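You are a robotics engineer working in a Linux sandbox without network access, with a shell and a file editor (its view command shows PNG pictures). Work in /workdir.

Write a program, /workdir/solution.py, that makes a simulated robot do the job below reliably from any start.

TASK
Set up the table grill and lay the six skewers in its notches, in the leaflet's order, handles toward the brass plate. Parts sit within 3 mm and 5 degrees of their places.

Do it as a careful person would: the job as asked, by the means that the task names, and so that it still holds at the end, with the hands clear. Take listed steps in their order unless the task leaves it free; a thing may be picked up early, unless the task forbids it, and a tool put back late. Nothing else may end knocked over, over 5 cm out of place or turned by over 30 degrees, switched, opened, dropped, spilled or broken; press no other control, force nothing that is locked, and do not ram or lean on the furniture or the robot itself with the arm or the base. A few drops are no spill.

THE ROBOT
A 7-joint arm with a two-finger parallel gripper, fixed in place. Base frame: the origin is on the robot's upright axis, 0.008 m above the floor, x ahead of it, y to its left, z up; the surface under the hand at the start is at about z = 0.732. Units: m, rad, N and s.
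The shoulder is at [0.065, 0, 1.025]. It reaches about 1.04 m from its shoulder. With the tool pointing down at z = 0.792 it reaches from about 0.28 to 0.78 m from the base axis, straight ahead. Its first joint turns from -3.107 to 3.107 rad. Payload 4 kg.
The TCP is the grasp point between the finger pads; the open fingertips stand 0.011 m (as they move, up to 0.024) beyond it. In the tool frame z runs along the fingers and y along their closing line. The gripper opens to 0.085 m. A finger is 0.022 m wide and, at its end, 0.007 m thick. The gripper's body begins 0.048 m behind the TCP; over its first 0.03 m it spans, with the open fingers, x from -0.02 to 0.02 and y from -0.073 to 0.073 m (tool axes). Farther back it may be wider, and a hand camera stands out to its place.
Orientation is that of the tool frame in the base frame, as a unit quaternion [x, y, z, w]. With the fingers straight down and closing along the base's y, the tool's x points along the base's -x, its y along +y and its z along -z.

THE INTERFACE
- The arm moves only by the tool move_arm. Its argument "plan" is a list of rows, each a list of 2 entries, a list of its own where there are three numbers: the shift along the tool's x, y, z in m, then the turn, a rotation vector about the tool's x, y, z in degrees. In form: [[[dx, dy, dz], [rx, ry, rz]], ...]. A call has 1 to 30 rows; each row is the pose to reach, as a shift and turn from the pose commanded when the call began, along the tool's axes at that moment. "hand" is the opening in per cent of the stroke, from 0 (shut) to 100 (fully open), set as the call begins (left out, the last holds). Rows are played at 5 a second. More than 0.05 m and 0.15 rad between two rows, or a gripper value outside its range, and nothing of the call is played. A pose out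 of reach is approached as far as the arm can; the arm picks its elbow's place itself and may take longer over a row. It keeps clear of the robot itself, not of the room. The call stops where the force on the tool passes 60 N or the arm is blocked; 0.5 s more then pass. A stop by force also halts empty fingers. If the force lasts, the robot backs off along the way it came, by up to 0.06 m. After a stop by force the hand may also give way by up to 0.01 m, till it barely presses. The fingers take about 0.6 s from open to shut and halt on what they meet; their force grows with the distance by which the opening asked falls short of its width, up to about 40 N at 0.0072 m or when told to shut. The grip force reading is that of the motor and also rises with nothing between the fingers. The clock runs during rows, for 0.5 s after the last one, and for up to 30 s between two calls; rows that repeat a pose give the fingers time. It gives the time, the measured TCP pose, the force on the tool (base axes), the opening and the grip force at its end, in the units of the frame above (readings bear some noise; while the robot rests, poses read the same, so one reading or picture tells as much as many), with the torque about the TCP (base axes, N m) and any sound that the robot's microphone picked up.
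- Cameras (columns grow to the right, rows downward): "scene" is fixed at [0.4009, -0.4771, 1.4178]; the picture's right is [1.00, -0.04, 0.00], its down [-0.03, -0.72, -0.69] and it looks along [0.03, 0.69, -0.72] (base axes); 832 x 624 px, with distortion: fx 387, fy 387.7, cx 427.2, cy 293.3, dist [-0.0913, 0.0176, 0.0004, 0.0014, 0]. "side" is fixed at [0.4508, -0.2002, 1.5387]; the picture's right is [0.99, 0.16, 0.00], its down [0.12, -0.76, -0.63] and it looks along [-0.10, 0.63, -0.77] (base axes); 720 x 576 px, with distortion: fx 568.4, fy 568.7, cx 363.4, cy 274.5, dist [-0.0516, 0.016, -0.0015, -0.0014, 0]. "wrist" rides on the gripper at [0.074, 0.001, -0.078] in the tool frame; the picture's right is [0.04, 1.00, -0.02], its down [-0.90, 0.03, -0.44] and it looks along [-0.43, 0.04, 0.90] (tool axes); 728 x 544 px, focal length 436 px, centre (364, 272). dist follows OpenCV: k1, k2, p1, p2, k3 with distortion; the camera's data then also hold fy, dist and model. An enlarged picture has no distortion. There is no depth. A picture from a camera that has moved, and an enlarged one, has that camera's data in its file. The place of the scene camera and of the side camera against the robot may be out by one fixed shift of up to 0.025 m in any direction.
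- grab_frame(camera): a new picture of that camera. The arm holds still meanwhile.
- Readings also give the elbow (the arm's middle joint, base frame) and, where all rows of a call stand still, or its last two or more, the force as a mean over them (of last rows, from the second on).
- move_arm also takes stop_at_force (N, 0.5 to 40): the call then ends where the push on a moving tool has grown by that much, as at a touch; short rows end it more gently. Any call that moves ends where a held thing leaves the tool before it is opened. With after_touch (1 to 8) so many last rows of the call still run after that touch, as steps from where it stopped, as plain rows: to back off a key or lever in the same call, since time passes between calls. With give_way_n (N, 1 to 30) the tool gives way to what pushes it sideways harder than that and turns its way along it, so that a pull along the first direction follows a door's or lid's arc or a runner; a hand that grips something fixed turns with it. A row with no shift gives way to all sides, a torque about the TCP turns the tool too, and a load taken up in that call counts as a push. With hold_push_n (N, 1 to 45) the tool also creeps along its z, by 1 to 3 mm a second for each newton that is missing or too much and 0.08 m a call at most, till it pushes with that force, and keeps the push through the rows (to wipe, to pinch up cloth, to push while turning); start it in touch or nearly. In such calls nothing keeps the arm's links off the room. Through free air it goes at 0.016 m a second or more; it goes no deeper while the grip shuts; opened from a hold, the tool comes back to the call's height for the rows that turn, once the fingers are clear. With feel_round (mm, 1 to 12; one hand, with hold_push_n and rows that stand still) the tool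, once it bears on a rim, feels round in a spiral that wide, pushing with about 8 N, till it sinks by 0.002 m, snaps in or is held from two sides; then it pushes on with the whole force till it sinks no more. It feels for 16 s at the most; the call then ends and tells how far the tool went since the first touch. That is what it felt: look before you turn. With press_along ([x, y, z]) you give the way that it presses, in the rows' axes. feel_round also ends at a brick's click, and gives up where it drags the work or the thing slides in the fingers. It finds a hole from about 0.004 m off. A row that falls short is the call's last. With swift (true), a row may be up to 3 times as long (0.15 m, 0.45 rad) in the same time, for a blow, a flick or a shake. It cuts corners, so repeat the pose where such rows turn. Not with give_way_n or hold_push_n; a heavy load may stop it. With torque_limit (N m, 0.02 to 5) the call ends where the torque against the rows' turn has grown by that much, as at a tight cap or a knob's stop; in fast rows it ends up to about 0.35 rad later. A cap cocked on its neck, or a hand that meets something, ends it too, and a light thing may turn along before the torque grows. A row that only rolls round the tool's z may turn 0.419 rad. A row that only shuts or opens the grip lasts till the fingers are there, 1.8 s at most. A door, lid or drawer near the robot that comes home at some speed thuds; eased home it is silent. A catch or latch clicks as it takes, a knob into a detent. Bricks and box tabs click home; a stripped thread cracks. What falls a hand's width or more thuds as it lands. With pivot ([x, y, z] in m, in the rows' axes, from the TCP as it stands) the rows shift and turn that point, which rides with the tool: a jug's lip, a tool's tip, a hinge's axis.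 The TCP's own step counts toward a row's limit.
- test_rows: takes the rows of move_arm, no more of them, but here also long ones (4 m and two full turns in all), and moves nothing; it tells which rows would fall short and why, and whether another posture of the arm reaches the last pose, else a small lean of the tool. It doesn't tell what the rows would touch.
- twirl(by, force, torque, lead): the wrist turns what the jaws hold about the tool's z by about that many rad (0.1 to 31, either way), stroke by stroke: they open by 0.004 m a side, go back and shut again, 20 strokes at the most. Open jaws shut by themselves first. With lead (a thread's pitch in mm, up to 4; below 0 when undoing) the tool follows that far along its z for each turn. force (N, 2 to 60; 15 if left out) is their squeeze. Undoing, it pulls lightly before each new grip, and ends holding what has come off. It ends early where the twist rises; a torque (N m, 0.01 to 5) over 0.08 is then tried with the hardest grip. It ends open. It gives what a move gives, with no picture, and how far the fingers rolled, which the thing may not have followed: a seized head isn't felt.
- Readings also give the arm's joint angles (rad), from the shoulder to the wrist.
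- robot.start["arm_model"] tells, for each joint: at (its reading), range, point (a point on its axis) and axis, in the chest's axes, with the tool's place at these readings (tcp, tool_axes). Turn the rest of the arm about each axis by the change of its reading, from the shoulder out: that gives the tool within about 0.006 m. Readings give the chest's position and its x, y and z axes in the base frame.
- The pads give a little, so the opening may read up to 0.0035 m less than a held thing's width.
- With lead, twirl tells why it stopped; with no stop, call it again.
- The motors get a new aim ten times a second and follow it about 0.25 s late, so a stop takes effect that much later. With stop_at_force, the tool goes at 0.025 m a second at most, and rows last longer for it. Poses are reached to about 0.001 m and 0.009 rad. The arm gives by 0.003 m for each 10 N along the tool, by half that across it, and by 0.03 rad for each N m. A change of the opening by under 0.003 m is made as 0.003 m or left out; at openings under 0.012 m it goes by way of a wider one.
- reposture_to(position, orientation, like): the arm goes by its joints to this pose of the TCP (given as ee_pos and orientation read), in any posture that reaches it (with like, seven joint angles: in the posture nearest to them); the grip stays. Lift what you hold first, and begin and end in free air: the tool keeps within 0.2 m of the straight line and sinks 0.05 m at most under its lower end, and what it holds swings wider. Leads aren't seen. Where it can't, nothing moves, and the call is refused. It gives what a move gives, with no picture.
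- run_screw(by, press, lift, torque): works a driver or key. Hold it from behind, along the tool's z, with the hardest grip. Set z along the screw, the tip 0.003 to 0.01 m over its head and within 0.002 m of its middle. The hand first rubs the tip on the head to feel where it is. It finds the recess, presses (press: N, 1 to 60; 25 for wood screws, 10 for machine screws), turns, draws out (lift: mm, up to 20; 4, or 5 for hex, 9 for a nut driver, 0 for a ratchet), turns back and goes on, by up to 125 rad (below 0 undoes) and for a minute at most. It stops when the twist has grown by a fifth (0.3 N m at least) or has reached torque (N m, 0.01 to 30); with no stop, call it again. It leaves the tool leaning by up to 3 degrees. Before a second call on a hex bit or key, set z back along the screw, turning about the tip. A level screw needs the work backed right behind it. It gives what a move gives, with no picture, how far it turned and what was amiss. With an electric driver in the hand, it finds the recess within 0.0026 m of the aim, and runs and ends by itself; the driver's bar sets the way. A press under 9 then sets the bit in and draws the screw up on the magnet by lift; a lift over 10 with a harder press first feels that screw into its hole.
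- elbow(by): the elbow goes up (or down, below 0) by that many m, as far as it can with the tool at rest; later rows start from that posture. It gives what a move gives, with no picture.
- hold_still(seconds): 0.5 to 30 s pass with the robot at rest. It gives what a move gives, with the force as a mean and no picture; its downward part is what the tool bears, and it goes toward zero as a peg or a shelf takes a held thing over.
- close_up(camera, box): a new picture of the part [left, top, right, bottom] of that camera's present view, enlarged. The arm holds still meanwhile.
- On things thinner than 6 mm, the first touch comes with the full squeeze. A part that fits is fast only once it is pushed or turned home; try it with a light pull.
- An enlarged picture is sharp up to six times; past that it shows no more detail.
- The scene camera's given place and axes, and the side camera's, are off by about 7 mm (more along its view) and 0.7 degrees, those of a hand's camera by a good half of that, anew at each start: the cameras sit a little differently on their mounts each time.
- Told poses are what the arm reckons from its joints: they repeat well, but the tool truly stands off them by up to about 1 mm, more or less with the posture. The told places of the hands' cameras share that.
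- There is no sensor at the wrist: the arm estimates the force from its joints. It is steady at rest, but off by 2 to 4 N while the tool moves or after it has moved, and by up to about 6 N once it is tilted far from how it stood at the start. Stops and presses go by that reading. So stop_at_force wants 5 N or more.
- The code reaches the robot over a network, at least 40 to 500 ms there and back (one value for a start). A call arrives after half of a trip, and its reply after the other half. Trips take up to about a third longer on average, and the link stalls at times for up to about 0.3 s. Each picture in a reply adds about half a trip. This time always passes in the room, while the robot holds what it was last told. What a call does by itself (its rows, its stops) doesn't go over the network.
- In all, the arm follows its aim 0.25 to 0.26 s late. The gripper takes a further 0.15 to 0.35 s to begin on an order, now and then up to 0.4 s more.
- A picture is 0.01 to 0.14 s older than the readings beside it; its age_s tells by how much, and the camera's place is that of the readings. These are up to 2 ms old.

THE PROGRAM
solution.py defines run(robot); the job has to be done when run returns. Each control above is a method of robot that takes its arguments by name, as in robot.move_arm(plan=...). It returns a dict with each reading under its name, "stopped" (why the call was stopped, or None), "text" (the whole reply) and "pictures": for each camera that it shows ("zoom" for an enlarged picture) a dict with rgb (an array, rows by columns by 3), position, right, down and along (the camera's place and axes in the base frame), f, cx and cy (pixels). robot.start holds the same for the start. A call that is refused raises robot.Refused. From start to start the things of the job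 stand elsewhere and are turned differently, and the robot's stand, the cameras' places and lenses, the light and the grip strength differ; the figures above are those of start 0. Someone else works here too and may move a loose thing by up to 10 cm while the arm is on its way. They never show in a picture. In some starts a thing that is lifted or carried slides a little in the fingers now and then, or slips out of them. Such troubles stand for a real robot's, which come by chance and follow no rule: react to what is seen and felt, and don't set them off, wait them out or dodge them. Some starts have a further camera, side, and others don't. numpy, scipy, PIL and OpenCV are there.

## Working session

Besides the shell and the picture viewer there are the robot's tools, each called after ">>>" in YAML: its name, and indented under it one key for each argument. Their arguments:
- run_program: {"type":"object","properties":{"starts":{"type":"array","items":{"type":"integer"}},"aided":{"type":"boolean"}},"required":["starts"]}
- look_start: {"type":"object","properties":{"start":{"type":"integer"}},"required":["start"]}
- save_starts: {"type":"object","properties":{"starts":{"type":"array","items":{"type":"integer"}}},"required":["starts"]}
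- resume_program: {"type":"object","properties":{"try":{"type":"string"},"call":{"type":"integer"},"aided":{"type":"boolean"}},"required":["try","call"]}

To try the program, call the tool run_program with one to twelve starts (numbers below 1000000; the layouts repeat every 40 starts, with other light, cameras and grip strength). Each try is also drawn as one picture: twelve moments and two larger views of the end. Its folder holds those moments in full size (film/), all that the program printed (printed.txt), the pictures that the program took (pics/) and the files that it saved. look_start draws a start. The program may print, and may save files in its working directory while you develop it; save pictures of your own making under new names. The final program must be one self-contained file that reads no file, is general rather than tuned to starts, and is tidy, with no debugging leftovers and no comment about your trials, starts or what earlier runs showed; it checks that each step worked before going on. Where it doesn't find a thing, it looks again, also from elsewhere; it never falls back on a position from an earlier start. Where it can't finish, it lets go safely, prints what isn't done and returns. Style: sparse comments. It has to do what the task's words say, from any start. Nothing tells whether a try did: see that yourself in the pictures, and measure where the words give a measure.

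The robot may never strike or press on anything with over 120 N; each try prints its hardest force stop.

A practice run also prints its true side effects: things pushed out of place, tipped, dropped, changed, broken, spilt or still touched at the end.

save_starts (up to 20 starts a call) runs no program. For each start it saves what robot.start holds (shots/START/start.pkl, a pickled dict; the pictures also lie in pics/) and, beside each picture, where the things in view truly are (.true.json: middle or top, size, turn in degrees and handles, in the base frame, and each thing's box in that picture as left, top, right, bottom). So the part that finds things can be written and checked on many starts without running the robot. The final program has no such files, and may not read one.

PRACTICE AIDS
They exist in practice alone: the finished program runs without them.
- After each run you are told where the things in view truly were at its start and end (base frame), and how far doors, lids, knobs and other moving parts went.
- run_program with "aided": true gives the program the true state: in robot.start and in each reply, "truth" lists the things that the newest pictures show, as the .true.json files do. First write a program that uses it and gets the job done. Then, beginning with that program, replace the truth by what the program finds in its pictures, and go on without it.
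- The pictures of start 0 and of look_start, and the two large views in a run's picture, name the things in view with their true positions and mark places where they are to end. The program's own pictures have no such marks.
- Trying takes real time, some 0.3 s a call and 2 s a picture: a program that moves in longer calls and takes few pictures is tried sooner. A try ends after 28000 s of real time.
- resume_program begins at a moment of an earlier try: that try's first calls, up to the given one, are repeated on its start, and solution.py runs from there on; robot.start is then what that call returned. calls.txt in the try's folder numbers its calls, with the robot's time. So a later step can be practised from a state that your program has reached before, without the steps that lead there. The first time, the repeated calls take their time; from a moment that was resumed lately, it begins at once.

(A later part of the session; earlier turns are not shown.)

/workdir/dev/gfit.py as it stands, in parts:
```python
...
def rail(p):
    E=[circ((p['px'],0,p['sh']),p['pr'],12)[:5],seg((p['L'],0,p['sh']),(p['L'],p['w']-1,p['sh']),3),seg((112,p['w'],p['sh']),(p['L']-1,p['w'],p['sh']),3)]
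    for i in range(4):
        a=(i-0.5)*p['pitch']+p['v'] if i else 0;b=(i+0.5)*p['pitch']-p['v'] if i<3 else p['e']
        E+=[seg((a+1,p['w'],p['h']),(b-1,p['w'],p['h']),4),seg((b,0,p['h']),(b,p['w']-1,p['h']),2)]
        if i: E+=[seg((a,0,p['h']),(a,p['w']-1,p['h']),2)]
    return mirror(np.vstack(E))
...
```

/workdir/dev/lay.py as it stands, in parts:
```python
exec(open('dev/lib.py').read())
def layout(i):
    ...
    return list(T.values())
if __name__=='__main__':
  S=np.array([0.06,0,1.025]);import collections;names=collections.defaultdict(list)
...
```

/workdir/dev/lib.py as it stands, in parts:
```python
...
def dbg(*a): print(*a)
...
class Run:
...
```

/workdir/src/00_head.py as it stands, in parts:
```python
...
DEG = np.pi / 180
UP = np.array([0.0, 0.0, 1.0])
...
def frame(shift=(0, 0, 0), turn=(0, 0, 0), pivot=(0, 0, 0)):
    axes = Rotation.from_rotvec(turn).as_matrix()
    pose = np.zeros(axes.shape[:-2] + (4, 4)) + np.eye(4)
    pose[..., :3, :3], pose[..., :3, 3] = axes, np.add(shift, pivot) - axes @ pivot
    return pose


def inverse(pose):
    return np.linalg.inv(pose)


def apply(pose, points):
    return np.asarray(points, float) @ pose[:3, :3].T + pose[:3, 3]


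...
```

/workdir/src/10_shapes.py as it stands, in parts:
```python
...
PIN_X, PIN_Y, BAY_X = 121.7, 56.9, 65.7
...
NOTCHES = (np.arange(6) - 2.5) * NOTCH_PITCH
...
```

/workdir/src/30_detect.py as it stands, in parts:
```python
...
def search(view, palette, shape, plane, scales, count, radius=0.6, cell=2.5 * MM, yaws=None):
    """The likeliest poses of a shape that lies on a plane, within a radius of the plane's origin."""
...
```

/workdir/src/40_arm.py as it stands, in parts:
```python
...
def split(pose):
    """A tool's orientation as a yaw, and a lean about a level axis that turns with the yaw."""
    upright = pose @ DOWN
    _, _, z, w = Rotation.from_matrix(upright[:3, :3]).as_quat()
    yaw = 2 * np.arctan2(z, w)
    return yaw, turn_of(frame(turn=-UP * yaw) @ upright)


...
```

>>> run_program:
  starts: [17]
  aided: true

```text
start 17: the program ran to its end; ended at 580 s after 402 calls; force stops 0; side effects: none; picture: runs/013_start17/film.png
truly, at the start (base frame, m): table grill middle [0.625, 0.379, 0.784], turned -56.0 degrees; charcoal basket middle [0.316, 0.437, 0.766], turned 132.0 degrees; charcoal basket middle [0.608, 0.008, 0.766], turned -57.0 degrees; notched rail middle [0.445, 0.186, 0.755], turned 123.0 degrees; notched rail middle [0.519, 0.298, 0.755], turned 140.0 degrees; mince skewer middle [0.51, 0.542, 0.757], turned -31.0 degrees; chicken skewer middle [0.441, 0.612, 0.757], turned -32.0 degrees; pepper skewer middle [0.496, 0.596, 0.757], turned 141.0 degrees; mince skewer middle [0.81, 0.075, 0.757], turned 129.0 degrees; chicken skewer middle [0.765, 0.09, 0.757], turned -47.0 degrees; pepper skewer middle [0.743, 0.125, 0.757], turned -49.0 degrees; oblong plate middle [0.768, 0.096, 0.746],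 turned -50.0 degrees
truly, at the end (base frame, m): table grill middle [0.625, 0.379, 0.784], turned -56.0 degrees; charcoal basket middle [0.59, 0.43, 0.791], turned 124.0 degrees; charcoal basket middle [0.66, 0.327, 0.791], turned -56.0 degrees; notched rail middle [0.58, 0.349, 0.826], turned 124.0 degrees; notched rail middle [0.669, 0.409, 0.826], turned 124.0 degrees; mince skewer middle [0.552, 0.444, 0.83], turned -56.0 degrees; chicken skewer middle [0.574, 0.412, 0.83], turned -56.0 degrees; pepper skewer middle [0.594, 0.381, 0.83], turned -56.0 degrees; mince skewer middle [0.615, 0.349, 0.83], turned -56.0 degrees; chicken skewer middle [0.637, 0.319, 0.83], turned -56.0 degrees; pepper skewer middle [0.658, 0.287, 0.83], turned -56.0 degrees; grill leaflet middle [0.86, 0.464, 0.875], turned -55.0 degrees; oblong plate middle [0.768, 0.096, 0.746], turned -50.0 degrees; oblong plate middle [0.488, 0.587, 0.746], turned -46.0 degrees
truly, parts that move: white pastry box inner wall turns from 90 (shut) to 0 (open) degrees: 0 at the start, 0 to 0 on the way, 0 at the end
rail 2: it slipped out of the fingers
The grill is set up and the six skewers lie in its notches.
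real 451 s, cpu 41 s, 402 calls
```

```bash
cd /workdir && sed -n '16,150p' runs/013_start17/dbg.txt | tr -s ' ' | cut -c1-150 | grep -v 'review basket'
```

```text
[28] examine basket s0.91 v1.00 err[ 0.9 -0.9 -0.9 0.4]
[28] == basket 1 basket s0.91 v1.00 err[ 0.9 -0.9 -0.9 0.4]
[28] grasp cost 0.0 yaw 0 [0. 0.] [ 0. 0. 53.] 36
[31] still there basket s0.81 v0.86 err[ 1.1 -0.5 -0.9 0.5]
[33] still there basket s0.61 v0.77 err[ 1.2 -0.2 -0.9 0.4]
[34] width 0.0133 34.1 [-0.3 0.2 0.2]
[37] in hand [0.3 0.1 1.3] [ 0. 0.6 -0.1] dip 1 basket s0.84 v0.69 err[ 1.1 -0.8 1.1 -0. ] 33.8
[37] check grill grill s0.85 v0.43 err[-0.7 -0.8 -0.9 -0.2]
[40] in hand [0.8 0.6 1.6] [ 0. -1.2 0.1] dip -1 basket s0.84 v0.67 err[-1.2 -1.2 2.8 0. ] tilt1 34.2
[44] down False [[0.7, 0.3, 2.9], [0.8, 0.2, 3.1]] slant 1
[44] gap 3.1
[51] grill grill s0.90 v1.00 err[-0.8 -0.8 -0.9 -0.1]
[55] examine basket s0.85 v1.00 err[-0. 0.6 -0.9 0.2]
[55] == basket 2 basket s0.85 v1.00 err[-0. 0.6 -0.9 0.2]
[55] grasp cost 0.1 yaw 0 [0. 0.] [ 0. 0. 53.] 36
[58] still there basket s0.79 v0.85 err[-0.3 0.7 -0.9 0.2]
[60] still there basket s0.63 v0.77 err[-0.5 1.1 -0.9 0.2]
[61] width 0.0133 33.9 [ 0.1 -0. -0.1]
[64] in hand [ 0.3 -0.1 1.3] [-0. 0.1 -0. ] dip -0 basket s0.85 v0.69 err[ 0.2 1. 1.4 -0. ] 33.9
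[64] check grill grill s0.87 v0.46 err[-0.8 -0.7 -0.9 -0. ]
[67] in hand [-0.2 -0. 0.1] [-0. -0. 0.1] dip -0 basket s0.95 v0.69 err[0.3 0.7 1.2 0. ] 33.5
[69] down False [[0.5, 0.6, 1.0], [0.7, 0.4, 1.1]] slant 0
[69] gap 1.1
[76] grill grill s0.91 v1.00 err[-1. -0.8 -0.9 -0.1]
[80] examine rail s0.86 v1.00 err[ 0.4 -0.7 -0.9 0.5]
[80] == rail 1 rail s0.86 v1.00 err[ 0.4 -0.7 -0.9 0.5]
[80] grasp cost 13.3 yaw 180 [0. 0.] [ 0. 0. 28.] 34
[83] still there rail s0.84 v0.79 err[ 1. -0.7 -0.9 0.6]
[85] still there rail s0.91 v0.47 err[ 0.9 -0.7 -0.9 0.5]
[86] width 0.0133 34.3 [ 0.2 -0.1 0.2]
[89] in hand [0. 0.1 0.4] [-0. 0.3 0. ] dip 0 rail s0.94 v0.33 err[ 0.8 -0.5 0.6 -0.2] tilt3 33.0
[89] check grill grill s0.86 v0.49 err[-1.1 -0.9 -0.9 -0.1]
[92] in hand [ 0. -0.2 0.4] [ 0. -0. -0.1] dip 0 rail s0.94 v0.34 err[-0.5 1. 0.8 -0.2] tilt3 33.7
[95] down False [[0.6, 0.4, 1.5], [0.1, 0.1, 1.0]] slant 3
[96] in hand [0.1 0.1 0. ] [-0. 0.1 0. ] dip 0 rail s0.92 v0.34 err[ 0.8 -0.6 0.4 0. ] tilt3 33.7
[96] gap 1.7
[103] grill grill s0.72 v1.00 err[-0.8 -0.7 -0.9 -0.1]
[103] review rail 1 [-0.3 0.4 0.5] [0. 0. 0.1] rail s0.90 v1.00 err[ 1.2 0.4 -0.4 0. ]
[107] examine rail s0.88 v1.00 err[ 0.7 -0.4 -0.9 -0. ]
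[107] == rail 2 rail s0.88 v1.00 err[ 0.7 -0.4 -0.9 -0. ]
[107] grasp cost 0.3 yaw 180 [0. 0.] [ 0. 0. 28.] 34
[110] still there rail s0.82 v0.79 err[ 1.2 -0.3 -0.9 0. ]
[112] still there rail s0.89 v0.47 err[ 1.2 -0.5 -0.9 -0. ]
[113] width 0.0133 33.2 [-0.1 0. -0.6]
[115] STOP stopped in row 4: the held thing left the tool; the commanded pose is ['carry', 'put', 'go', 'play']
[119] TROUBLE it slipped out of the fingers
[124] grill grill s0.88 v1.00 err[-1. -0.3 -0.9 -0. ]
[124] review rail 1 [-0.1 0. 0.3] [0. 0. 0.] rail s0.92 v1.00 err[ 1.3 0.3 -0.6 0. ]
[124] review rail 2 [ 0.1 1.5 -2.5] [-0. -0.4 -0. ] rail s0.42 v1.00 err[-13.7 -79.6 67.6 -16. ]
[128] examine rail s0.30 v1.00 err[ -1.7 19.6 -11.5 0.4] tilt90
[128] seek
 rail s0.95 v1.00 err[ 0.1 0.2 5.8 -179.6] tilt90
 rail s0.95 v1.00 err[ 0.1 0.2 5.8 -179.6] tilt90
[128] == rail 2 FALLEN rail s0.95 v1.00 err[ 0.1 0.2 5.8 -179.6] tilt90
[128] grasp cost 0.3 yaw 0 [0. 0.] [ 0. 0. 21.] 46
[131] still there rail s0.95 v0.85 err[ 0.6 0.1 5.8 -179.6] tilt90
[133] still there rail s0.95 v0.62 err[ 0.6 -0.2 5.8 -179.6] tilt90
[134] width 0.0245 33.7 [ 0.2 0.1 -0.4]
[138] in hand [-0.4 -0. 0.6] [-0. -0.2 -0.3] dip 0 rail s0.98 v0.52 err[ -0.1 0.4 7. 179.8] tilt90 33.8
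[138] check grill grill s0.86 v0.39 err[-0. -0.3 -0.9 0. ]
[141] in hand [ 0.3 0.3 -0.2] [-0. -0.1 0.1] dip 0 rail s0.95 v0.52 err[ -0.1 -0.2 7.2 -179.7] tilt90 33.4
[146] down False [[1.1, 0.7, 0.0], [0.1, -0.0, 1.1]] slant 0
[146] gap 1.1
[153] grill grill s0.86 v1.00 err[-0.9 -0.4 -0.9 -0. ]
[153] review rail 1 [-0.1 -0. 0.6] [ 0. -0.1 -0. ] rail s0.91 v1.00 err[ 1.2 0.4 -0.3 -0. ]
[153] review rail 2 [ 0.4 1.7 -2.4] [ 0. 1.2 -0.3] rail s0.42 v1.00 err[ -1.1 -53.6 -4.3 -0.3] tilt90
[157] examine rail s0.89 v1.00 err[ -0.9 -0.2 6.5 -179.7] tilt90
[157] == rail 2 FALLEN rail s0.89 v1.00 err[ -0.9 -0.2 6.5 -179.7] tilt90
[157] grasp cost 10.8 yaw 180 [ 0. 50.] [ 0. -11. 21.] 37
[160] still there rail s0.82 v0.79 err[-0.9 12.1 7. 0.3] tilt90
[162] still there rail s0.88 v0.49 err[-1. 12.1 6.9 0.3] tilt90
[163] width 0.0273 33.4 [ 0. -0.5 0.1]
[167] in hand [ 0.1 0.2 -0.7] [0. 0.2 0.2] dip 0 rail s0.87 v0.42 err[0.1 1.4 0.4 0.2] tilt8 34.0
[167] check grill grill s0.93 v0.08 err[-0.9 -0.3 -0.9 -0.3]
[170] in hand [-0.3 -0.1 0.1] [ 0.1 0. -0. ] dip 0 rail s0.94 v0.43 err[0.2 1.5 0.6 0.2] tilt8 34.0
[175] down False [[-0.7, -0.2, 1.6], [0.1, 0.3, 0.9]] slant 42
[175] gap 1.6
[182] grill grill s0.88 v1.00 err[-0.9 -0.3 -0.9 0. ]
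[182] review rail 1 [-0.1 0.1 0.3] [ 0. -0. -0.] rail s0.91 v1.00 err[ 1.2 0.3 -0.6 0. ]
[182] review rail 2 [-0. 1.7 -2.1] [-0. -0.3 -0.1] rail s0.43 v1.00 err[ 0.6 50.4 -4.1 -0.1]
[186] examine rail s0.86 v1.00 err[ 0.3 -0. -0.7 0.3]
[186] == rail 2 rail s0.86 v1.00 err[ 0.3 -0. -0.7 0.3]
[186] grasp cost 0.3 yaw 0 [0. 0.] [ 0. 0. 28.] 34
[189] still there rail s0.77 v0.79 err[ 0.9 0. -0.7 0.4]
[191] still there rail s0.84 v0.47 err[ 0.9 -0. -0.7 0.3]
[192] width 0.0133 33.9 [-0.3 -0.2 0.2]
[195] in hand [-0.2 0.1 0.5] [-0. 0. -0.1] dip -0 rail s0.95 v0.33 err[ 0.7 0.5 -0.3 -0.1] 33.7
[195] check grill grill s0.83 v0.50 err[-1.1 -0.3 -0.9 0.1]
[198] in hand [-0.2 0.3 0.3] [-0. -0. -0.] dip -0 rail s0.91 v0.34 err[ 0.6 -0.6 0.3 -0.1] 33.6
[203] down False [[0.2, 0.0, 0.7], [0.2, 0.1, 1.2]] slant 0
[204] in hand [ 0. -0.3 -0.1] [ 0. -0.1 0. ] dip -0 rail s0.88 v0.34 err[ 0.6 0.3 -0.1 0.1] 33.5
[204] gap 1.3
[211] grill grill s0.75 v1.00 err[-0.7 -0.1 -0.9 0. ]
[211] review rail 1 [-0.1 -0.1 0.3] [-0. -0. -0.] rail s0.91 v1.00 err[ 1.1 0.2 -0.6 -0. ]
[211] review rail 2 [-0.1 -0.3 0.2] [-0. -0. 0.1] rail s0.90 v1.00 err[ 0.5 0.3 -0.7 0.1]
[215] examine mince s0.73 v1.00 err[-0.2 0.7 -0.8 0.2]
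[215] == skewer 1 (mince) mince s0.73 v1.00 err[-0.2 0.7 -0.8 0.2]
[215] grasp cost 7.8 yaw 0 [ 0. -14.] [-97. 5. 20.] 19
[218] still there mince s0.70 v0.73 err[ 0.1 0.3 -0.8 0.2]
[220] still there mince s0.69 v0.72 err[ 0.2 0.4 -0.8 0.1]
[221] pinch 2.7 0.0099 3.6
[223] pinch 3.3 0.0096 6.1
[223] width 0.0096 6.1 [ 0.1 -0.1 0.5]
[226] in hand [-0.1 0.1 0.8] [-0. 3.4 0.1] dip 3 mince s0.81 v0.44 err[-0.3 1. -6. 0.4] tilt14 6.2
[226] check grill grill s0.89 v0.23 err[-0.7 -0.7 -0.9 0.1]
[229] in hand [-0.1 -0.1 -0.2] [-0. -0.4 -0.2] dip -0 mince s0.82 v0.44 err[ 0.5 0.2 -3.5 -1.2] tilt14 6.3
[233] down False [[0.2, 0.2, -0.1], [0.0, 0.4, -0.4]] slant 3
[233] gap 0.0
[240] grill grill s0.89 v1.00 err[-0.8 -0.3 -0.9 0. ]
[240] review skewer 1 (mince) [ 0.6 0.5 -1.1] [ 0. 0.9 -0.1] mince s0.77 v1.00 err[ 0.2 2. -1.3 0.9] tilt9
[244] examine chicken s0.74 v1.00 err[-0.4 1.5 -0.8 0.4]
[244] == skewer 2 (chicken) chicken s0.74 v1.00 err[-0.4 1.5 -0.8 0.4]
[244] grasp cost 3.0 yaw 0 [0. 0.] [-97. 0. 19.] 26
[247] still there chicken s0.77 v0.73 err[-1.3 1.2 -0.8 0.4]
[249] still there chicken s0.69 v0.72 err[-0.2 1.3 -0.8 0.4]
[250] pinch 2.7 0.0109 13.9
[250] width 0.0109 13.9 [0.1 0. 0.9]
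[253] in hand [0. 0.1 1.3] [0. 3. 0.2] dip 3 chicken s0.78 v0.44 err[-0.4 1.3 -1.2 0.1] tilt3 14.2
[253] check grill grill s0.85 v0.31 err[-0.8 -0.4 -0.9 0.1]
[256] in hand [-0.1 0.1 0.6] [-0. -0.9 -0.1] dip -1 chicken s0.79 v0.44 err[-0.2 0.3 1.8 -0. ] tilt2 13.7
[259] down False [[0.4, 0.1, 1.7], [0.5, 0.0, 2.0]] slant 2
[259] gap 1.5
[266] grill grill s0.90 v1.00 err[-0.6 -0.2 -0.9 0. ]
[266] review skewer 1 (mince) [ 0.5 0.5 -1.9] [ 0. 1.2 -0.1] mince s0.76 v1.00 err[ 0.2 1.9 -2.1 0.9] tilt9
[266] review skewer 2 (chicken) [0.1 0.3 2.2] [-0. -1.3 0.4] chicken s0.74 v1.00 err[-0.5 2. 2. 0.5] tilt9
[270] examine pepper s0.76 v1.00 err[ 0.1 -0.2 -0.8 0.2]
[270] == skewer 3 (pepper) pepper s0.76 v1.00 err[ 0.1 -0.2 -0.8 0.2]
[270] grasp cost 12.1 yaw 0 [-18. 0.] [-90. 0. 21.] 26
[274] still there pepper s0.71 v0.76 err[-1.8 -0.6 -0.8 -0.2]
[276] still there pepper s0.67 v0.74 err[ 1. -0.1 -0.8 0.2]
[277] pinch 2.7 0.0109 8.5
[277] width 0.0109 8.5 [0.2 0.1 0.8]
```

```bash
cd /workdir && cp -r src old/src_013 && cat > dev/sum.py <<'EOF'
exec(open('dev/lib.py').read())
import re
def score(T,k):
    g=[t for t in T if t['name']=='table grill']
    if not g: return 'no grill'
    g=g[0];G=inverse(frame([*g['centre'][:2],g['centre'][2]-0.0431*k],UP*g['yaw']*DEG))
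    P=[(t['name'],apply(G,t['centre'])*1e3,t['yaw']-g['yaw']) for t in T if 'centre' in t]
    b=sorted([p[1] for p in P if 'basket' in p[0] and abs(p[1][1])<10 and abs(p[1][0])<80],key=lambda p:p[0])
    want=[('basket',(-BAY_X,0,51),180),('basket',(BAY_X,0,51),180),('rail',(0,PIN_Y,87.7),180),('rail',(0,-PIN_Y,87.7),180)]+[(n,(x,-25.5,92.3),360) for n,x in zip(['mince','chicken','pepper']*2,NOTCHES)]
    m=[]
    for n,w,turn in want:
        w=np.array(w)*k;c=[p for p in P if n in p[0]]
        if not c: m.append(None);continue
        p=min(c,key=lambda p:np.linalg.norm(p[1]-w));m.append((n,w,p[1],(p[2]+turn/2)%turn-turn/2))
    good=[x for x in m if x and np.linalg.norm(x[2]-x[1])<6]
    rigid=[x for x in good if x[0] in('basket','rail')]
    a=np.clip(sum(x[1][0]*x[2][1]-x[1][1]*x[2][0] for x in rigid)/max(1,sum(x[1][:2]@x[1][:2] for x in rigid)),-.5*DEG,.5*DEG)
    out=[];ok=True
    for x in m:
        if not x: out.append('unseen');ok=False;continue
        e=apply(frame(turn=-UP*a),x[2])-x[1];bad=np.linalg.norm(e)>3 or abs(x[3])>5;ok&=not bad
        out.append(('%.1f'%np.linalg.norm(e) if x[0] in('basket','rail') or abs(e[0])>1.5 or abs(e[2])>1.5 else '%+.1f'%e[1])+'!'*int(bad))
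    return ('OK  ' if ok else 'FAIL')+' '+' '.join(out)
if __name__=='__main__':
  for d in sorted(sum([glob.glob('runs/%s*'%a) for a in sys.argv[1:]],[])):
    r=Run(d);T=[e['reply']['truth'] for e in r.log if e['reply'].get('truth')];D=open(d+'/dbg.txt').read()
    S=[]
    for T1 in T[::-1][:12]: S+=[t for t in T1 if 'centre' in t and not any(u['name']==t['name'] and np.linalg.norm(np.subtract(u['centre'],t['centre']))<0.02 for u in S)]
    for T1 in T[::-1]:
        if sum('basket' in u['name'] for u in S)<2: S+=[t for t in T1 if 'basket' in t['name'] and not any(np.linalg.norm(np.subtract(u['centre'],t['centre']))<0.02 for u in S)]
    print(d[5:],score(S,r.k) if T else '','| %d calls %.0fs'%(r.log[-1]['n'],[e['reply']['clock'] for e in r.log if 'clock' in e['reply']][-1]))
    def low(p): v=[float(x) for x in re.findall(p+r'.*? s(\d\.\d\d)',D)];return '%.2f'%min(v) if v else '-'
    print('   low: still',low('still there'),'hand',low('in hand'),'chk',low('check grill'),'grill',low(r'\] grill grill'),'| grip',' '.join('%s%.0f'%(a[0],float(b)) for a,b in re.findall(r'== skewer . \((\w+)\)(?:(?!==).)*?width \S+ (\S+)',D,re.S)))
    for l in D.split('\n'):
        if re.search('TROUBLE|SLID|NOT IN|REFUSED|SOUND|FALLEN|STOP(?!.*left the tool)',l): print('    ',' '.join(l.split()).replace('stopped in row','row').replace('the force on the tool changed by as much as was','force').replace("'",'')[:110])
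EOF
python dev/sum.py 013; grep 'review skewer' runs/013_start17/dbg.txt | tail -6 | tr -s ' '; grep 'in hand' runs/013_start17/dbg.txt | tail -8 | tr -s ' '
```

```text
013_start17 OK   0.7 0.7 0.7 0.5 +0.1 +0.4 -0.4 -1.0 +0.4 -0.1 | 402 calls 580s
   low: still 0.61 hand 0.60 chk 0.83 grill 0.72 | grip m6 c14 p8 m13 c7 p8 p6
     [119] TROUBLE it slipped out of the fingers
     [128] == rail 2 FALLEN rail s0.95 v1.00 err[ 0.1 0.2 5.8 -179.6] tilt90
     [157] == rail 2 FALLEN rail s0.89 v1.00 err[ -0.9 -0.2 6.5 -179.7] tilt90
     [376] NOT IN PLACE skewer 3 (pepper)
     [376] NOT IN PLACE skewer 6 (pepper)
[401] review skewer 1 (mince) [ 0.8 0.2 -0.3] [ 0. 0.6 -0.2] mince s0.76 v1.00 err[ 0.5 1.2 -0.5 -0.1] tilt9
[401] review skewer 2 (chicken) [ 0.2 -0.2 1.6] [-0. -1.2 0. ] chicken s0.72 v1.00 err[-0.4 1.7 1.4 0.1] tilt9
[401] review skewer 3 (pepper) [ 0.5 -0.3 0.2] [ 0. 0. -0.4] pepper s0.67 v1.00 err[ 0.7 0.4 -0. -0.3] tilt9
[401] review skewer 4 (mince) [-0.3 -0.2 -0.8] [ 0. 0.3 -0.1] mince s0.78 v1.00 err[ 0.5 0.8 -1. 0. ] tilt29
[401] review skewer 5 (chicken) [0.1 0.4 1.1] [-0. -0.5 -0.4] chicken s0.71 v1.00 err[-0.6 0.6 1. -0.3] tilt9
[401] review skewer 6 (pepper) [-0.8 -0.2 2.2] [ 0. -1.4 0.3] pepper s0.73 v1.00 err[-0.9 0.3 2. 0.4] tilt9
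[311] in hand [-0. -0.4 0.6] [-0. 1.2 -0.4] dip 1 mince s0.60 v0.42 err[-0.2 -0.8 -3.5 -0.4] tilt4 12.1
[314] in hand [ 0. -0.1 -0.4] [ 0. 0. -0.] dip -0 mince s0.67 v0.42 err[ 0.5 -0.6 -3.2 -1. ] tilt5 12.3
[336] in hand [-0.1 -0.1 1.5] [ 0. -0.1 0. ] dip -0 chicken s0.78 v0.44 err[-0.5 0.6 1.4 0.2] 6.9
[339] in hand [0. 0. 0.2] [-0. -0.3 0.2] dip -0 chicken s0.78 v0.44 err[-0.6 0.9 1.2 0.4] 7.8
[364] in hand [-0. 0. 0.8] [0. 2.5 0.1] dip 3 pepper s0.74 v0.44 err[-0.5 1.1 -4.3 0.4] 8.0
[367] in hand [0.1 0.1 0. ] [0. 1. 0.1] dip 1 pepper s0.73 v0.44 err[ 0.3 1.2 -4.5 0. ] tilt2 7.8
[389] in hand [-0.1 -0.3 1.7] [0. 1.5 0.2] dip 2 pepper s0.78 v0.44 err[-0.7 0.5 3.4 -0.6] tilt9 5.5
[392] in hand [ 0.1 -0.1 -0.4] [ 0. -0. 0.1] dip -0 pepper s0.78 v0.44 err[-0.1 1.4 3.7 0.1] tilt9 6.1
```

>>> run_program:
  starts: [72,58,62,54,51,55,74,49]
  aided: true

```text
start 72: the program ran to its end; ended at 1758 s after 864 calls; force stops 0; side effects: skewer kefta0 broken; skewer pepper0 broken; skewer kefta1 broken; picture: runs/014_start72/film.png
truly, at the start (base frame, m): table grill middle [0.553, 0.438, 0.789], turned -66.0 degrees; charcoal basket middle [0.237, 0.554, 0.77], turned -58.0 degrees; charcoal basket middle [0.548, 0.089, 0.77], turned -156.0 degrees; notched rail middle [0.473, 0.358, 0.758], turned -65.0 degrees; notched rail middle [0.418, 0.292, 0.758], turned -76.0 degrees; mince skewer middle [0.441, 0.678, 0.76], turned 108.0 degrees; chicken skewer middle [0.411, 0.711, 0.76], turned 109.0 degrees; pepper skewer middle [0.446, 0.637, 0.76], turned 110.0 degrees; mince skewer middle [0.768, 0.154, 0.76], turned 114.0 degrees; chicken skewer middle [0.751, 0.195, 0.76], turned 121.0 degrees; pepper skewer middle [0.701, 0.246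, 0.76], turned -61.0 degrees; oblong plate middle [0.442, 0.677, 0.748], turned -59.0 degrees
truly, at the end (base frame, m): table grill middle [0.553, 0.437, 0.789], turned -66.0 degrees; charcoal basket middle [0.525, 0.497, 0.796], turned -66.0 degrees; charcoal basket middle [0.579, 0.377, 0.796], turned -66.0 degrees; notched rail middle [0.605, 0.46, 0.833], turned -66.0 degrees; notched rail middle [0.5, 0.414, 0.833], turned -66.0 degrees; mince skewer middle [0.442, 0.679, 0.76], turned 110.0 degrees; chicken skewer middle [0.504, 0.482, 0.838], turned -67.0 degrees; pepper skewer middle [0.521, 0.445, 0.837], turned -66.0 degrees; mince skewer middle [0.488, 0.519, 0.838], turned -67.0 degrees; chicken skewer middle [0.553, 0.372, 0.838], turned -66.0 degrees; pepper skewer middle [0.667, 0.308, 0.755], turned 172.0 degrees; oblong plate middle [0.736, 0.198, 0.748], turned -57.0 degrees; grill leaflet middle [0.84, 0.523, 0.877], turned -60.0 degrees; oblong plate middle [0.442, 0.677, 0.748], turned -59.0 degrees
basket 1: it slipped out of the fingers
basket 1: it is no longer where it was seen
skewer 1 (mince): it slipped out of the fingers
skewer 1 (mince): it is no longer where it was seen
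skewer 1 (mince): it is no longer where it was seen
skewer 1 (mince): it slipped out of the fingers
skewer 4 (mince): there is no way to take it
skewer 4 (mince): there is no way to take it
skewer 4 (mince): there is no way to take it
skewer 4 (mince): it is no longer where it was seen
skewer 4 (mince): there is no way to take it
skewer 4 (mince): it is no longer where it was seen
skewer 4 (mince): it is no longer where it was seen
skewer 4 (mince): it is no longer where it was seen
skewer 4 (mince): there is no way to take it
skewer 6 (pepper): there is no way to take it
skewer 6 (pepper): it is no longer where it was seen
skewer 6 (pepper): the arm was stopped on its way
skewer 6 (pepper): it is no longer where it was seen
skewer 6 (pepper): it is no longer where it was seen
skewer 6 (pepper): there is no way to take it
skewer 6 (pepper): there is no way to take it
skewer 6 (pepper): there is no way to take it
skewer 6 (pepper): there is no way to take it
Stopped: not every skewer could be placed. Not done: skewer 4 (mince), skewer 6 (pepper).
real 1418 s, cpu 341 s, 864 calls

start 58: the program ran to its end; ended at 2025 s after 1292 calls; force stops 0; side effects: skewer kefta0 broken; skewer kefta1 broken; picture: runs/014_start58/film.png
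truly, at the start (base frame, m): table grill middle [0.734, -0.097, 0.776], turned 81.0 degrees; charcoal basket middle [0.578, 0.186, 0.758], turned 128.0 degrees; charcoal basket middle [0.466, -0.362, 0.758], turned 71.0 degrees; notched rail middle [0.512, -0.041, 0.746], turned 91.0 degrees; notched rail middle [0.586, -0.087, 0.746], turned -91.0 degrees; mince skewer middle [0.772, 0.19, 0.747], turned 82.0 degrees; chicken skewer middle [0.663, -0.337, 0.747], turned -106.0 degrees; pepper skewer middle [0.761, 0.148, 0.747], turned -105.0 degrees; mince skewer middle [0.657, -0.297, 0.747], turned 79.0 degrees; chicken skewer middle [0.766, 0.23, 0.747], turned 82.0 degrees; pepper skewer middle [0.651, -0.396, 0.747], turned -101.0 degrees
truly, at the end (base frame, m): table grill middle [0.761, -0.103, 0.776], turned 68.0 degrees; charcoal basket middle [0.785, -0.042, 0.784], turned 68.0 degrees; charcoal basket middle [0.736, -0.163, 0.784], turned 68.0 degrees; notched rail middle [0.708, -0.082, 0.82], turned -112.0 degrees; notched rail middle [0.813, -0.124, 0.82], turned 68.0 degrees; mince skewer middle [0.792, -0.095, 0.825], turned -112.0 degrees; chicken skewer middle [0.751, -0.163, 0.825], turned -112.0 degrees; pepper skewer middle [0.776, -0.131, 0.825], turned 68.0 degrees; mince skewer middle [0.747, -0.205, 0.823], turned -109.0 degrees; chicken skewer middle [0.807, -0.057, 0.825], turned 68.0 degrees; pepper skewer middle [0.811, -0.016, 0.825], turned 68.0 degrees; grill leaflet middle [0.977, -0.209, 0.866], turned -104.0 degrees; oblong plate middle [0.778, 0.207, 0.736], turned -98.0 degrees; oblong plate middle [0.672, -0.347, 0.736], turned -105.0 degrees
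rail 1: it slipped out of the fingers
rail 1: it did not go into its place
skewer 4 (mince): it slipped out of the fingers
skewer 4 (mince): it slipped out of the fingers
skewer 4 (mince): there is no way to take it
skewer 4 (mince): it slipped out of the fingers
skewer 1 (mince): it is no longer where it was seen
skewer 1 (mince): it slipped out of the fingers
skewer 1 (mince): the fingers closed on nothing
skewer 1 (mince): it is no longer where it was seen
skewer 1 (mince): it is no longer where it was seen
skewer 5 (chicken): there is no way to take it
skewer 1 (mince): the fingers closed on nothing
skewer 5 (chicken): there is no way to take it
skewer 5 (chicken): there is no way to take it
skewer 5 (chicken): there is no way to take it
skewer 5 (chicken): there is no way to take it
skewer 6 (pepper): it is no longer where it was seen
Stopped: not every skewer could be placed. Not done: skewer 1 (mince).
real 1808 s, cpu 272 s, 1292 calls

start 62: the program ran to its end; ended at 579 s after 361 calls; force stops 0; side effects: none; picture: runs/014_start62/film.png
truly, at the start (base frame, m): table grill middle [0.469, 0.221, 0.784], turned -39.0 degrees; charcoal basket middle [0.222, 0.32, 0.767], turned -63.0 degrees; charcoal basket middle [0.521, -0.152, 0.767], turned -59.0 degrees; notched rail middle [0.414, 0.135, 0.756], turned -48.0 degrees; notched rail middle [0.318, 0.107, 0.756], turned -64.0 degrees; mince skewer middle [0.382, 0.447, 0.757], turned 119.0 degrees; chicken skewer middle [0.335, 0.507, 0.757], turned 124.0 degrees; pepper skewer middle [0.389, 0.406, 0.757], turned -60.0 degrees; mince skewer middle [0.632, 0.006, 0.757], turned 127.0 degrees; chicken skewer middle [0.667, -0.044, 0.757], turned -43.0 degrees; pepper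 skewer middle [0.715, -0.066, 0.757], turned -56.0 degrees; oblong plate middle [0.683, -0.035, 0.747], turned -60.0 degrees; triangle pastry middle [0.615, -0.291, 0.757], turned -58.0 degrees
truly, at the end (base frame, m): table grill middle [0.469, 0.221, 0.784], turned -39.0 degrees; charcoal basket middle [0.421, 0.261, 0.791], turned -39.0 degrees; charcoal basket middle [0.517, 0.183, 0.791], turned -38.0 degrees; notched rail middle [0.502, 0.262, 0.825], turned -39.0 degrees; notched rail middle [0.436, 0.18, 0.825], turned -39.0 degrees; mince skewer middle [0.382, 0.261, 0.83], turned -39.0 degrees; chicken skewer middle [0.41, 0.236, 0.83], turned -38.0 degrees; pepper skewer middle [0.44, 0.215, 0.83], turned -39.0 degrees; mince skewer middle [0.469, 0.191, 0.83], turned -39.0 degrees; chicken skewer middle [0.498, 0.168, 0.83], turned -38.0 degrees; pepper skewer middle [0.528, 0.145, 0.83], turned -38.0 degrees; oblong plate middle [0.356, 0.456, 0.747], turned -60.0 degrees; grill leaflet middle [0.716, 0.374, 0.876], turned -60.0 degrees
rail 2: the arm was stopped on its way
The grill is set up and the six skewers lie in its notches.
real 463 s, cpu 43 s, 361 calls

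start 54: the program ran to its end; ended at 570 s after 387 calls; force stops 0; side effects: none; picture: runs/014_start54/film.png
truly, at the start (base frame, m): table grill middle [0.403, 0.607, 0.781], turned -62.0 degrees; charcoal basket middle [0.082, 0.579, 0.762], turned -44.0 degrees; charcoal basket middle [0.465, 0.265, 0.762], turned -34.0 degrees; notched rail middle [0.24, 0.425, 0.75], turned -55.0 degrees; notched rail middle [0.264, 0.498, 0.75], turned -46.0 degrees; mince skewer middle [0.614, 0.418, 0.752], turned -7.0 degrees; chicken skewer middle [0.548, 0.418, 0.752], turned -6.0 degrees; pepper skewer middle [0.104, 0.771, 0.752], turned 146.0 degrees; mince skewer middle [0.156, 0.752, 0.752], turned 134.0 degrees; chicken skewer middle [0.659, 0.433, 0.752], turned 179.0 degrees; pepper skewer middle [0.172, 0.71, 0.752], turned 131.0 degrees; oblong plate middle [0.148, 0.759, 0.74], turned -36.0 degrees
truly, at the end (base frame, m): table grill middle [0.403, 0.607, 0.781], turned -62.0 degrees; charcoal basket middle [0.372, 0.664, 0.789], turned -62.0 degrees; charcoal basket middle [0.434, 0.548, 0.789], turned -62.0 degrees; notched rail middle [0.353, 0.58, 0.826], turned -62.0 degrees; notched rail middle [0.454, 0.634, 0.826], turned -62.0 degrees; mince skewer middle [0.391, 0.577, 0.83], turned -63.0 degrees; chicken skewer middle [0.353, 0.649, 0.83], turned -62.0 degrees; pepper skewer middle [0.428, 0.505, 0.83], turned -62.0 degrees; mince skewer middle [0.333, 0.683, 0.83], turned -62.0 degrees; chicken skewer middle [0.41, 0.542, 0.83], turned -62.0 degrees; pepper skewer middle [0.372, 0.613, 0.83], turned -62.0 degrees; oblong plate middle [0.148, 0.759, 0.74], turned -36.0 degrees; grill leaflet middle [0.604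, 0.754, 0.87], turned -36.0 degrees
The grill is set up and the six skewers lie in its notches.
real 469 s, cpu 33 s, 386 calls

start 51: the program ran to its end; ended at 474 s after 330 calls; force stops 0; side effects: skewer kefta1 broken; picture: runs/014_start51/film.png
truly, at the start (base frame, m): table grill middle [0.468, 0.567, 0.78], turned -22.0 degrees; charcoal basket middle [0.108, 0.581, 0.763], turned -48.0 degrees; charcoal basket middle [0.557, 0.196, 0.763], turned 145.0 degrees; notched rail middle [0.366, 0.464, 0.752], turned -31.0 degrees; notched rail middle [0.342, 0.363, 0.752], turned 146.0 degrees; mince skewer middle [0.653, 0.347, 0.753], turned 142.0 degrees; chicken skewer middle [0.276, 0.701, 0.753], turned 141.0 degrees; pepper skewer middle [0.31, 0.66, 0.753], turned -25.0 degrees; mince skewer middle [0.618, 0.393, 0.753], turned -45.0 degrees; chicken skewer middle [0.697, 0.338, 0.753], turned -44.0 degrees; pepper skewer middle [0.245, 0.731, 0.753], turned 147.0 degrees; oblong plate middle [0.278, 0.713, 0.742], turned -38.0 degrees
truly, at the end (base frame, m): table grill middle [0.468, 0.567, 0.78], turned -22.0 degrees; charcoal basket middle [0.411, 0.591, 0.788], turned -22.0 degrees; charcoal basket middle [0.526, 0.543, 0.788], turned 158.0 degrees; notched rail middle [0.488, 0.617, 0.823], turned 158.0 degrees; notched rail middle [0.448, 0.516, 0.823], turned 158.0 degrees; mince skewer middle [0.476, 0.536, 0.827], turned -23.0 degrees; chicken skewer middle [0.406, 0.566, 0.827], turned -22.0 degrees; pepper skewer middle [0.441, 0.551, 0.827], turned -22.0 degrees; mince skewer middle [0.372, 0.579, 0.827], turned -22.0 degrees; chicken skewer middle [0.512, 0.523, 0.827], turned -22.0 degrees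; pepper skewer middle [0.547, 0.508, 0.827], turned -23.0 degrees; oblong plate middle [0.278, 0.713, 0.742], turned -38.0 degrees; grill leaflet middle [0.62, 0.774, 0.872], turned -44.0 degrees; oblong plate middle [0.667, 0.363, 0.742], turned -41.0 degrees
truly, parts that move: white pastry box inner wall turns from 90 (shut) to 0 (open) degrees: 0 at the start, 0 to 0 on the way, 0 at the end
The grill is set up and the six skewers lie in its notches.
real 380 s, cpu 27 s, 329 calls

start 55: the program ran to its end; ended at 517 s after 302 calls; force stops 0; side effects: none; picture: runs/014_start55/film.png
truly, at the start (base frame, m): table grill middle [0.356, 0.432, 0.774], turned -47.0 degrees; charcoal basket middle [0.024, 0.438, 0.757], turned -20.0 degrees; charcoal basket middle [0.457, 0.225, 0.757], turned -42.0 degrees; notched rail middle [0.366, 0.175, 0.745], turned -33.0 degrees; notched rail middle [0.235, 0.359, 0.745], turned 136.0 degrees; mince skewer middle [0.175, 0.572, 0.747], turned -30.0 degrees; chicken skewer middle [0.136, 0.594, 0.747], turned 136.0 degrees; pepper skewer middle [0.583, 0.37, 0.747], turned 160.0 degrees; mince skewer middle [0.675, 0.328, 0.747], turned -25.0 degrees; chicken skewer middle [0.126, 0.643, 0.747], turned 123.0 degrees; pepper skewer middle [0.613, 0.324, 0.747], turned -19.0 degrees; oblong plate middle [0.15, 0.6, 0.736], turned -38.0 degrees
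truly, at the end (base frame, m): table grill middle [0.356, 0.432, 0.774], turned -47.0 degrees; charcoal basket middle [0.399, 0.386, 0.781], turned -47.0 degrees; charcoal basket middle [0.314, 0.477, 0.781], turned -47.0 degrees; notched rail middle [0.316, 0.395, 0.816], turned 133.0 degrees; notched rail middle [0.395, 0.468, 0.816], turned 133.0 degrees; mince skewer middle [0.273, 0.484, 0.82], turned -48.0 degrees; chicken skewer middle [0.299, 0.458, 0.82], turned -47.0 degrees; pepper skewer middle [0.325, 0.43, 0.82], turned -47.0 degrees; mince skewer middle [0.351, 0.401, 0.82], turned -47.0 degrees; chicken skewer middle [0.376, 0.374, 0.82], turned -47.0 degrees; pepper skewer middle [0.402, 0.346, 0.82], turned -48.0 degrees; oblong plate middle [0.15, 0.6, 0.736], turned -38.0 degrees; grill leaflet middle [0.492, 0.704, 0.866], turned -21.0 degrees
The grill is set up and the six skewers lie in its notches.
real 399 s, cpu 25 s, 302 calls

start 74: the program ran to its end; ended at 578 s after 314 calls; force stops 0; side effects: none; picture: runs/014_start74/film.png
truly, at the start (base frame, m): table grill middle [0.302, 0.556, 0.775], turned -21.0 degrees; charcoal basket middle [-0.071, 0.5, 0.757], turned -34.0 degrees; charcoal basket middle [0.433, 0.181, 0.757], turned 3.0 degrees; notched rail middle [0.14, 0.336, 0.746], turned -32.0 degrees; notched rail middle [0.224, 0.364, 0.746], turned -50.0 degrees; mince skewer middle [0.02, 0.676, 0.747], turned 148.0 degrees; chicken skewer middle [0.514, 0.341, 0.747], turned 145.0 degrees; pepper skewer middle [0.444, 0.402, 0.747], turned 161.0 degrees; mince skewer middle [0.045, 0.632, 0.747], turned 148.0 degrees; chicken skewer middle [0.103, 0.583, 0.747], turned 132.0 degrees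; pepper skewer middle [0.502, 0.399, 0.747], turned -32.0 degrees; oblong plate middle [0.062, 0.634, 0.736], turned -34.0 degrees
truly, at the end (base frame, m): table grill middle [0.302, 0.556, 0.775], turned -21.0 degrees; charcoal basket middle [0.243, 0.579, 0.782], turned -21.0 degrees; charcoal basket middle [0.361, 0.532, 0.782], turned -22.0 degrees; notched rail middle [0.283, 0.505, 0.817], turned 159.0 degrees; notched rail middle [0.322, 0.606, 0.817], turned 159.0 degrees; mince skewer middle [0.312, 0.526, 0.822], turned -21.0 degrees; chicken skewer middle [0.348, 0.513, 0.822], turned -21.0 degrees; pepper skewer middle [0.276, 0.54, 0.822], turned -21.0 degrees; mince skewer middle [0.205, 0.567, 0.822], turned -21.0 degrees; chicken skewer middle [0.239, 0.554, 0.822], turned -21.0 degrees; pepper skewer middle [0.383, 0.499, 0.822], turned -21.0 degrees; oblong plate middle [0.062, 0.634, 0.736], turned -34.0 degrees; grill leaflet middle [0.451, 0.73, 0.866], turned -36.0 degrees; oblong plate middle [0.501, 0.385, 0.736], turned -40.0 degrees
rail 2: the arm was stopped on its way
The grill is set up and the six skewers lie in its notches.
real 476 s, cpu 70 s, 312 calls

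start 49: the program ran to its end; ended at 804 s after 484 calls; force stops 0; side effects: skewer kefta1 broken; picture: runs/014_start49/film.png
truly, at the start (base frame, m): table grill middle [0.555, 0.145, 0.786], turned 60.0 degrees; charcoal basket middle [0.336, 0.41, 0.769], turned 94.0 degrees; charcoal basket middle [0.361, -0.214, 0.769], turned -72.0 degrees; notched rail middle [0.302, 0.206, 0.758], turned -83.0 degrees; notched rail middle [0.389, 0.097, 0.758], turned -103.0 degrees; mince skewer middle [0.518, 0.392, 0.76], turned 88.0 degrees; chicken skewer middle [0.528, -0.123, 0.76], turned 108.0 degrees; pepper skewer middle [0.495, 0.435, 0.76], turned 97.0 degrees; mince skewer middle [0.556, -0.153, 0.76], turned 108.0 degrees; chicken skewer middle [0.517, 0.488, 0.76], turned 90.0 degrees; pepper skewer middle [0.521, -0.072, 0.76], turned -66.0 degrees; oblong plate middle [0.541, -0.107, 0.749], turned -72.0 degrees; crescent pastry middle [0.602, -0.272, 0.761], turned -78.0 degrees; grill leaflet middle [0.796, 0.267, 0.878], turned -83.0 degrees
truly, at the end (base frame, m): table grill middle [0.555, 0.145, 0.786], turned 60.0 degrees; charcoal basket middle [0.584, 0.198, 0.793], turned 60.0 degrees; charcoal basket middle [0.524, 0.093, 0.793], turned -120.0 degrees; notched rail middle [0.509, 0.172, 0.827], turned -120.0 degrees; notched rail middle [0.6, 0.12, 0.827], turned -120.0 degrees; mince skewer middle [0.53, 0.054, 0.831], turned 60.0 degrees; chicken skewer middle [0.547, 0.086, 0.832], turned 60.0 degrees; pepper skewer middle [0.621, 0.215, 0.832], turned 60.0 degrees; mince skewer middle [0.583, 0.15, 0.831], turned 60.0 degrees; chicken skewer middle [0.603, 0.183, 0.832], turned 60.0 degrees; pepper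 skewer middle [0.566, 0.118, 0.832], turned 60.0 degrees; oblong plate middle [0.541, -0.107, 0.749], turned -72.0 degrees; grill leaflet middle [0.796, 0.267, 0.878], turned -83.0 degrees
skewer 1 (mince): it slipped out of the fingers
skewer 4 (mince): the fingers met something
The grill is set up and the six skewers lie in its notches.
real 611 s, cpu 54 s, 484 calls
```

```bash
cd /workdir
python dev/sum.py 014_start{62,54,51,55,74,49}; grep -h 'pinch\|== skewer . .mince' runs/014_start{51,49}/dbg.txt | tr -s ' ' | cut -c1-40 | paste -sd' ' | sed 's/\[[0-9]*\] ==/\n&/g'
```

```text
014_start49 OK   1.2 1.3 0.9 1.4 +0.2 +1.3 +0.7 +1.8 +0.8 +1.1 | 484 calls 804s
   low: still 0.53 hand 0.41 chk 0.74 grill 0.66 | grip m21 m8 c11 c4 p11 m10 m4 c5 p5 p4 p5 c6
     [148] TROUBLE it slipped out of the fingers
     [213] NOT IN PLACE skewer 2 (chicken)
     [278] STOP row 10: force ask [carry, take, move, play]
     [280] TROUBLE the fingers met something
     [300] SLID? 0.49 0.58
     [303] SLID? 0.52 0.65
     [313] NOT IN PLACE skewer 4 (mince)
     [330] SLID? 0.41 0.47
     [398] NOT IN PLACE skewer 6 (pepper)
     [427] NOT IN PLACE skewer 3 (pepper)
     [427] NOT IN PLACE skewer 6 (pepper)
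     [454] NOT IN PLACE skewer 5 (chicken)
     [454] NOT IN PLACE skewer 6 (pepper)
014_start51 OK   1.0 0.7 0.8 1.2 1.9 -0.1 -0.8 -1.5 +0.1 -0.5 | 329 calls 474s
   low: still 0.69 hand 0.64 chk 0.86 grill 0.73 | grip m18 c13 p14 m10 c7 p9 p14
     [0] REFUSED reposture_to it found no way there; nothing moved
     [92] SLID? 0.72 0.72
     [95] SLID? 0.72 0.69
     [101] SLID? 0.7 0.7
     [302] NOT IN PLACE skewer 6 (pepper)
014_start54 OK   1.3 0.7 0.5 0.5 -0.2 +1.4 +1.2 +0.9 +1.2 -0.4 | 386 calls 570s
   low: still 0.61 hand 0.56 chk 0.71 grill 0.69 | grip m5 c8 p9 m7 p6 m5 c10 c10 p10
     [0] REFUSED reposture_to it found no way there; nothing moved
     [247] NOT IN PLACE skewer 3 (pepper)
     [275] NOT IN PLACE skewer 1 (mince)
     [318] SLID? 0.54 0.74
     [331] NOT IN PLACE skewer 5 (chicken)
014_start55 OK   0.6 1.1 0.6 0.8 -1.3 +0.0 -0.0 -0.7 -0.8 -0.8 | 302 calls 517s
   low: still 0.59 hand 0.72 chk 0.84 grill 0.69 | grip m8 c5 p12 m9 c6 p13
014_start62 OK   1.9 0.8 0.4 0.4 -0.0 -1.8 +0.7 +0.3 +0.7 +1.7 | 361 calls 579s
   low: still 0.62 hand 0.73 chk 0.81 grill 0.71 | grip m4 c17 p18 m5 c17 p7
     [41] STOP row 20: force ask [carry, put, move, play]
     [73] NOT IN PLACE basket 2
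     [98] NOT IN PLACE basket 2
     [156] TROUBLE the arm was stopped on its way
014_start74 OK   0.8 1.3 0.9 1.2 -0.9 -0.5 -0.0 +0.1 +1.2 +1.0 | 312 calls 578s
   low: still 0.57 hand 0.60 chk 0.82 grill 0.73 | grip m4 c16 p8 m11 c18 p8
     [0] REFUSED reposture_to it found no way there; nothing moved
     [0] REFUSED reposture_to it found no way there; nothing moved
     [108] TROUBLE the arm was stopped on its way

[138] == skewer 1 (mince) mince s0.80 v1 [144] pinch 2.7 0.0099 3.7 [146] STOP stopped in row 1: the held th [146] pinch 3.3 0.0084 1.6 [148] pinch 3.9 0.0081 3.2 [150] pinch 4.6 0.0068 18.0 [176] pinch 2.7 0.0109 12.6 [202] pinch 2.7 0.0109 13.7 
[224] == skewer 4 (mince) mince s0.79 v1 [231] pinch 2.7 0.0084 10.3 [258] pinch 2.7 0.0109 7.4 [284] pinch 2.7 0.0109 9.0 [312] pinch 2.7 0.0109 14.2 
[133] == skewer 1 (mince) mince s0.71 v1 [140] pinch 2.7 0.0096 3.7 [142] pinch 3.3 0.008 21.3 
[161] == skewer 1 (mince) mince s0.71 v1 [168] pinch 2.7 0.0088 8.0 [195] pinch 2.7 0.0104 10.6 [224] pinch 2.7 0.0104 4.3 [250] pinch 2.7 0.0104 11.2 
[273] == skewer 4 (mince) mince s0.58 v1 
[289] == skewer 4 (mince) mince s0.59 v1 [296] pinch 2.7 0.0068 10.1 
[317] == skewer 4 (mince) mince s0.58 v1 [323] pinch 2.7 0.0084 0.5 [325] pinch 3.3 0.0084 2.7 [327] pinch 3.9 0.008 4.3 [354] pinch 2.7 0.0108 4.9 [382] pinch 2.7 0.0108 4.9 [408] pinch 2.7 0.0104 4.1 [438] pinch 2.7 0.0104 5.0 [464] pinch 2.7 0.0104 6.2
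```

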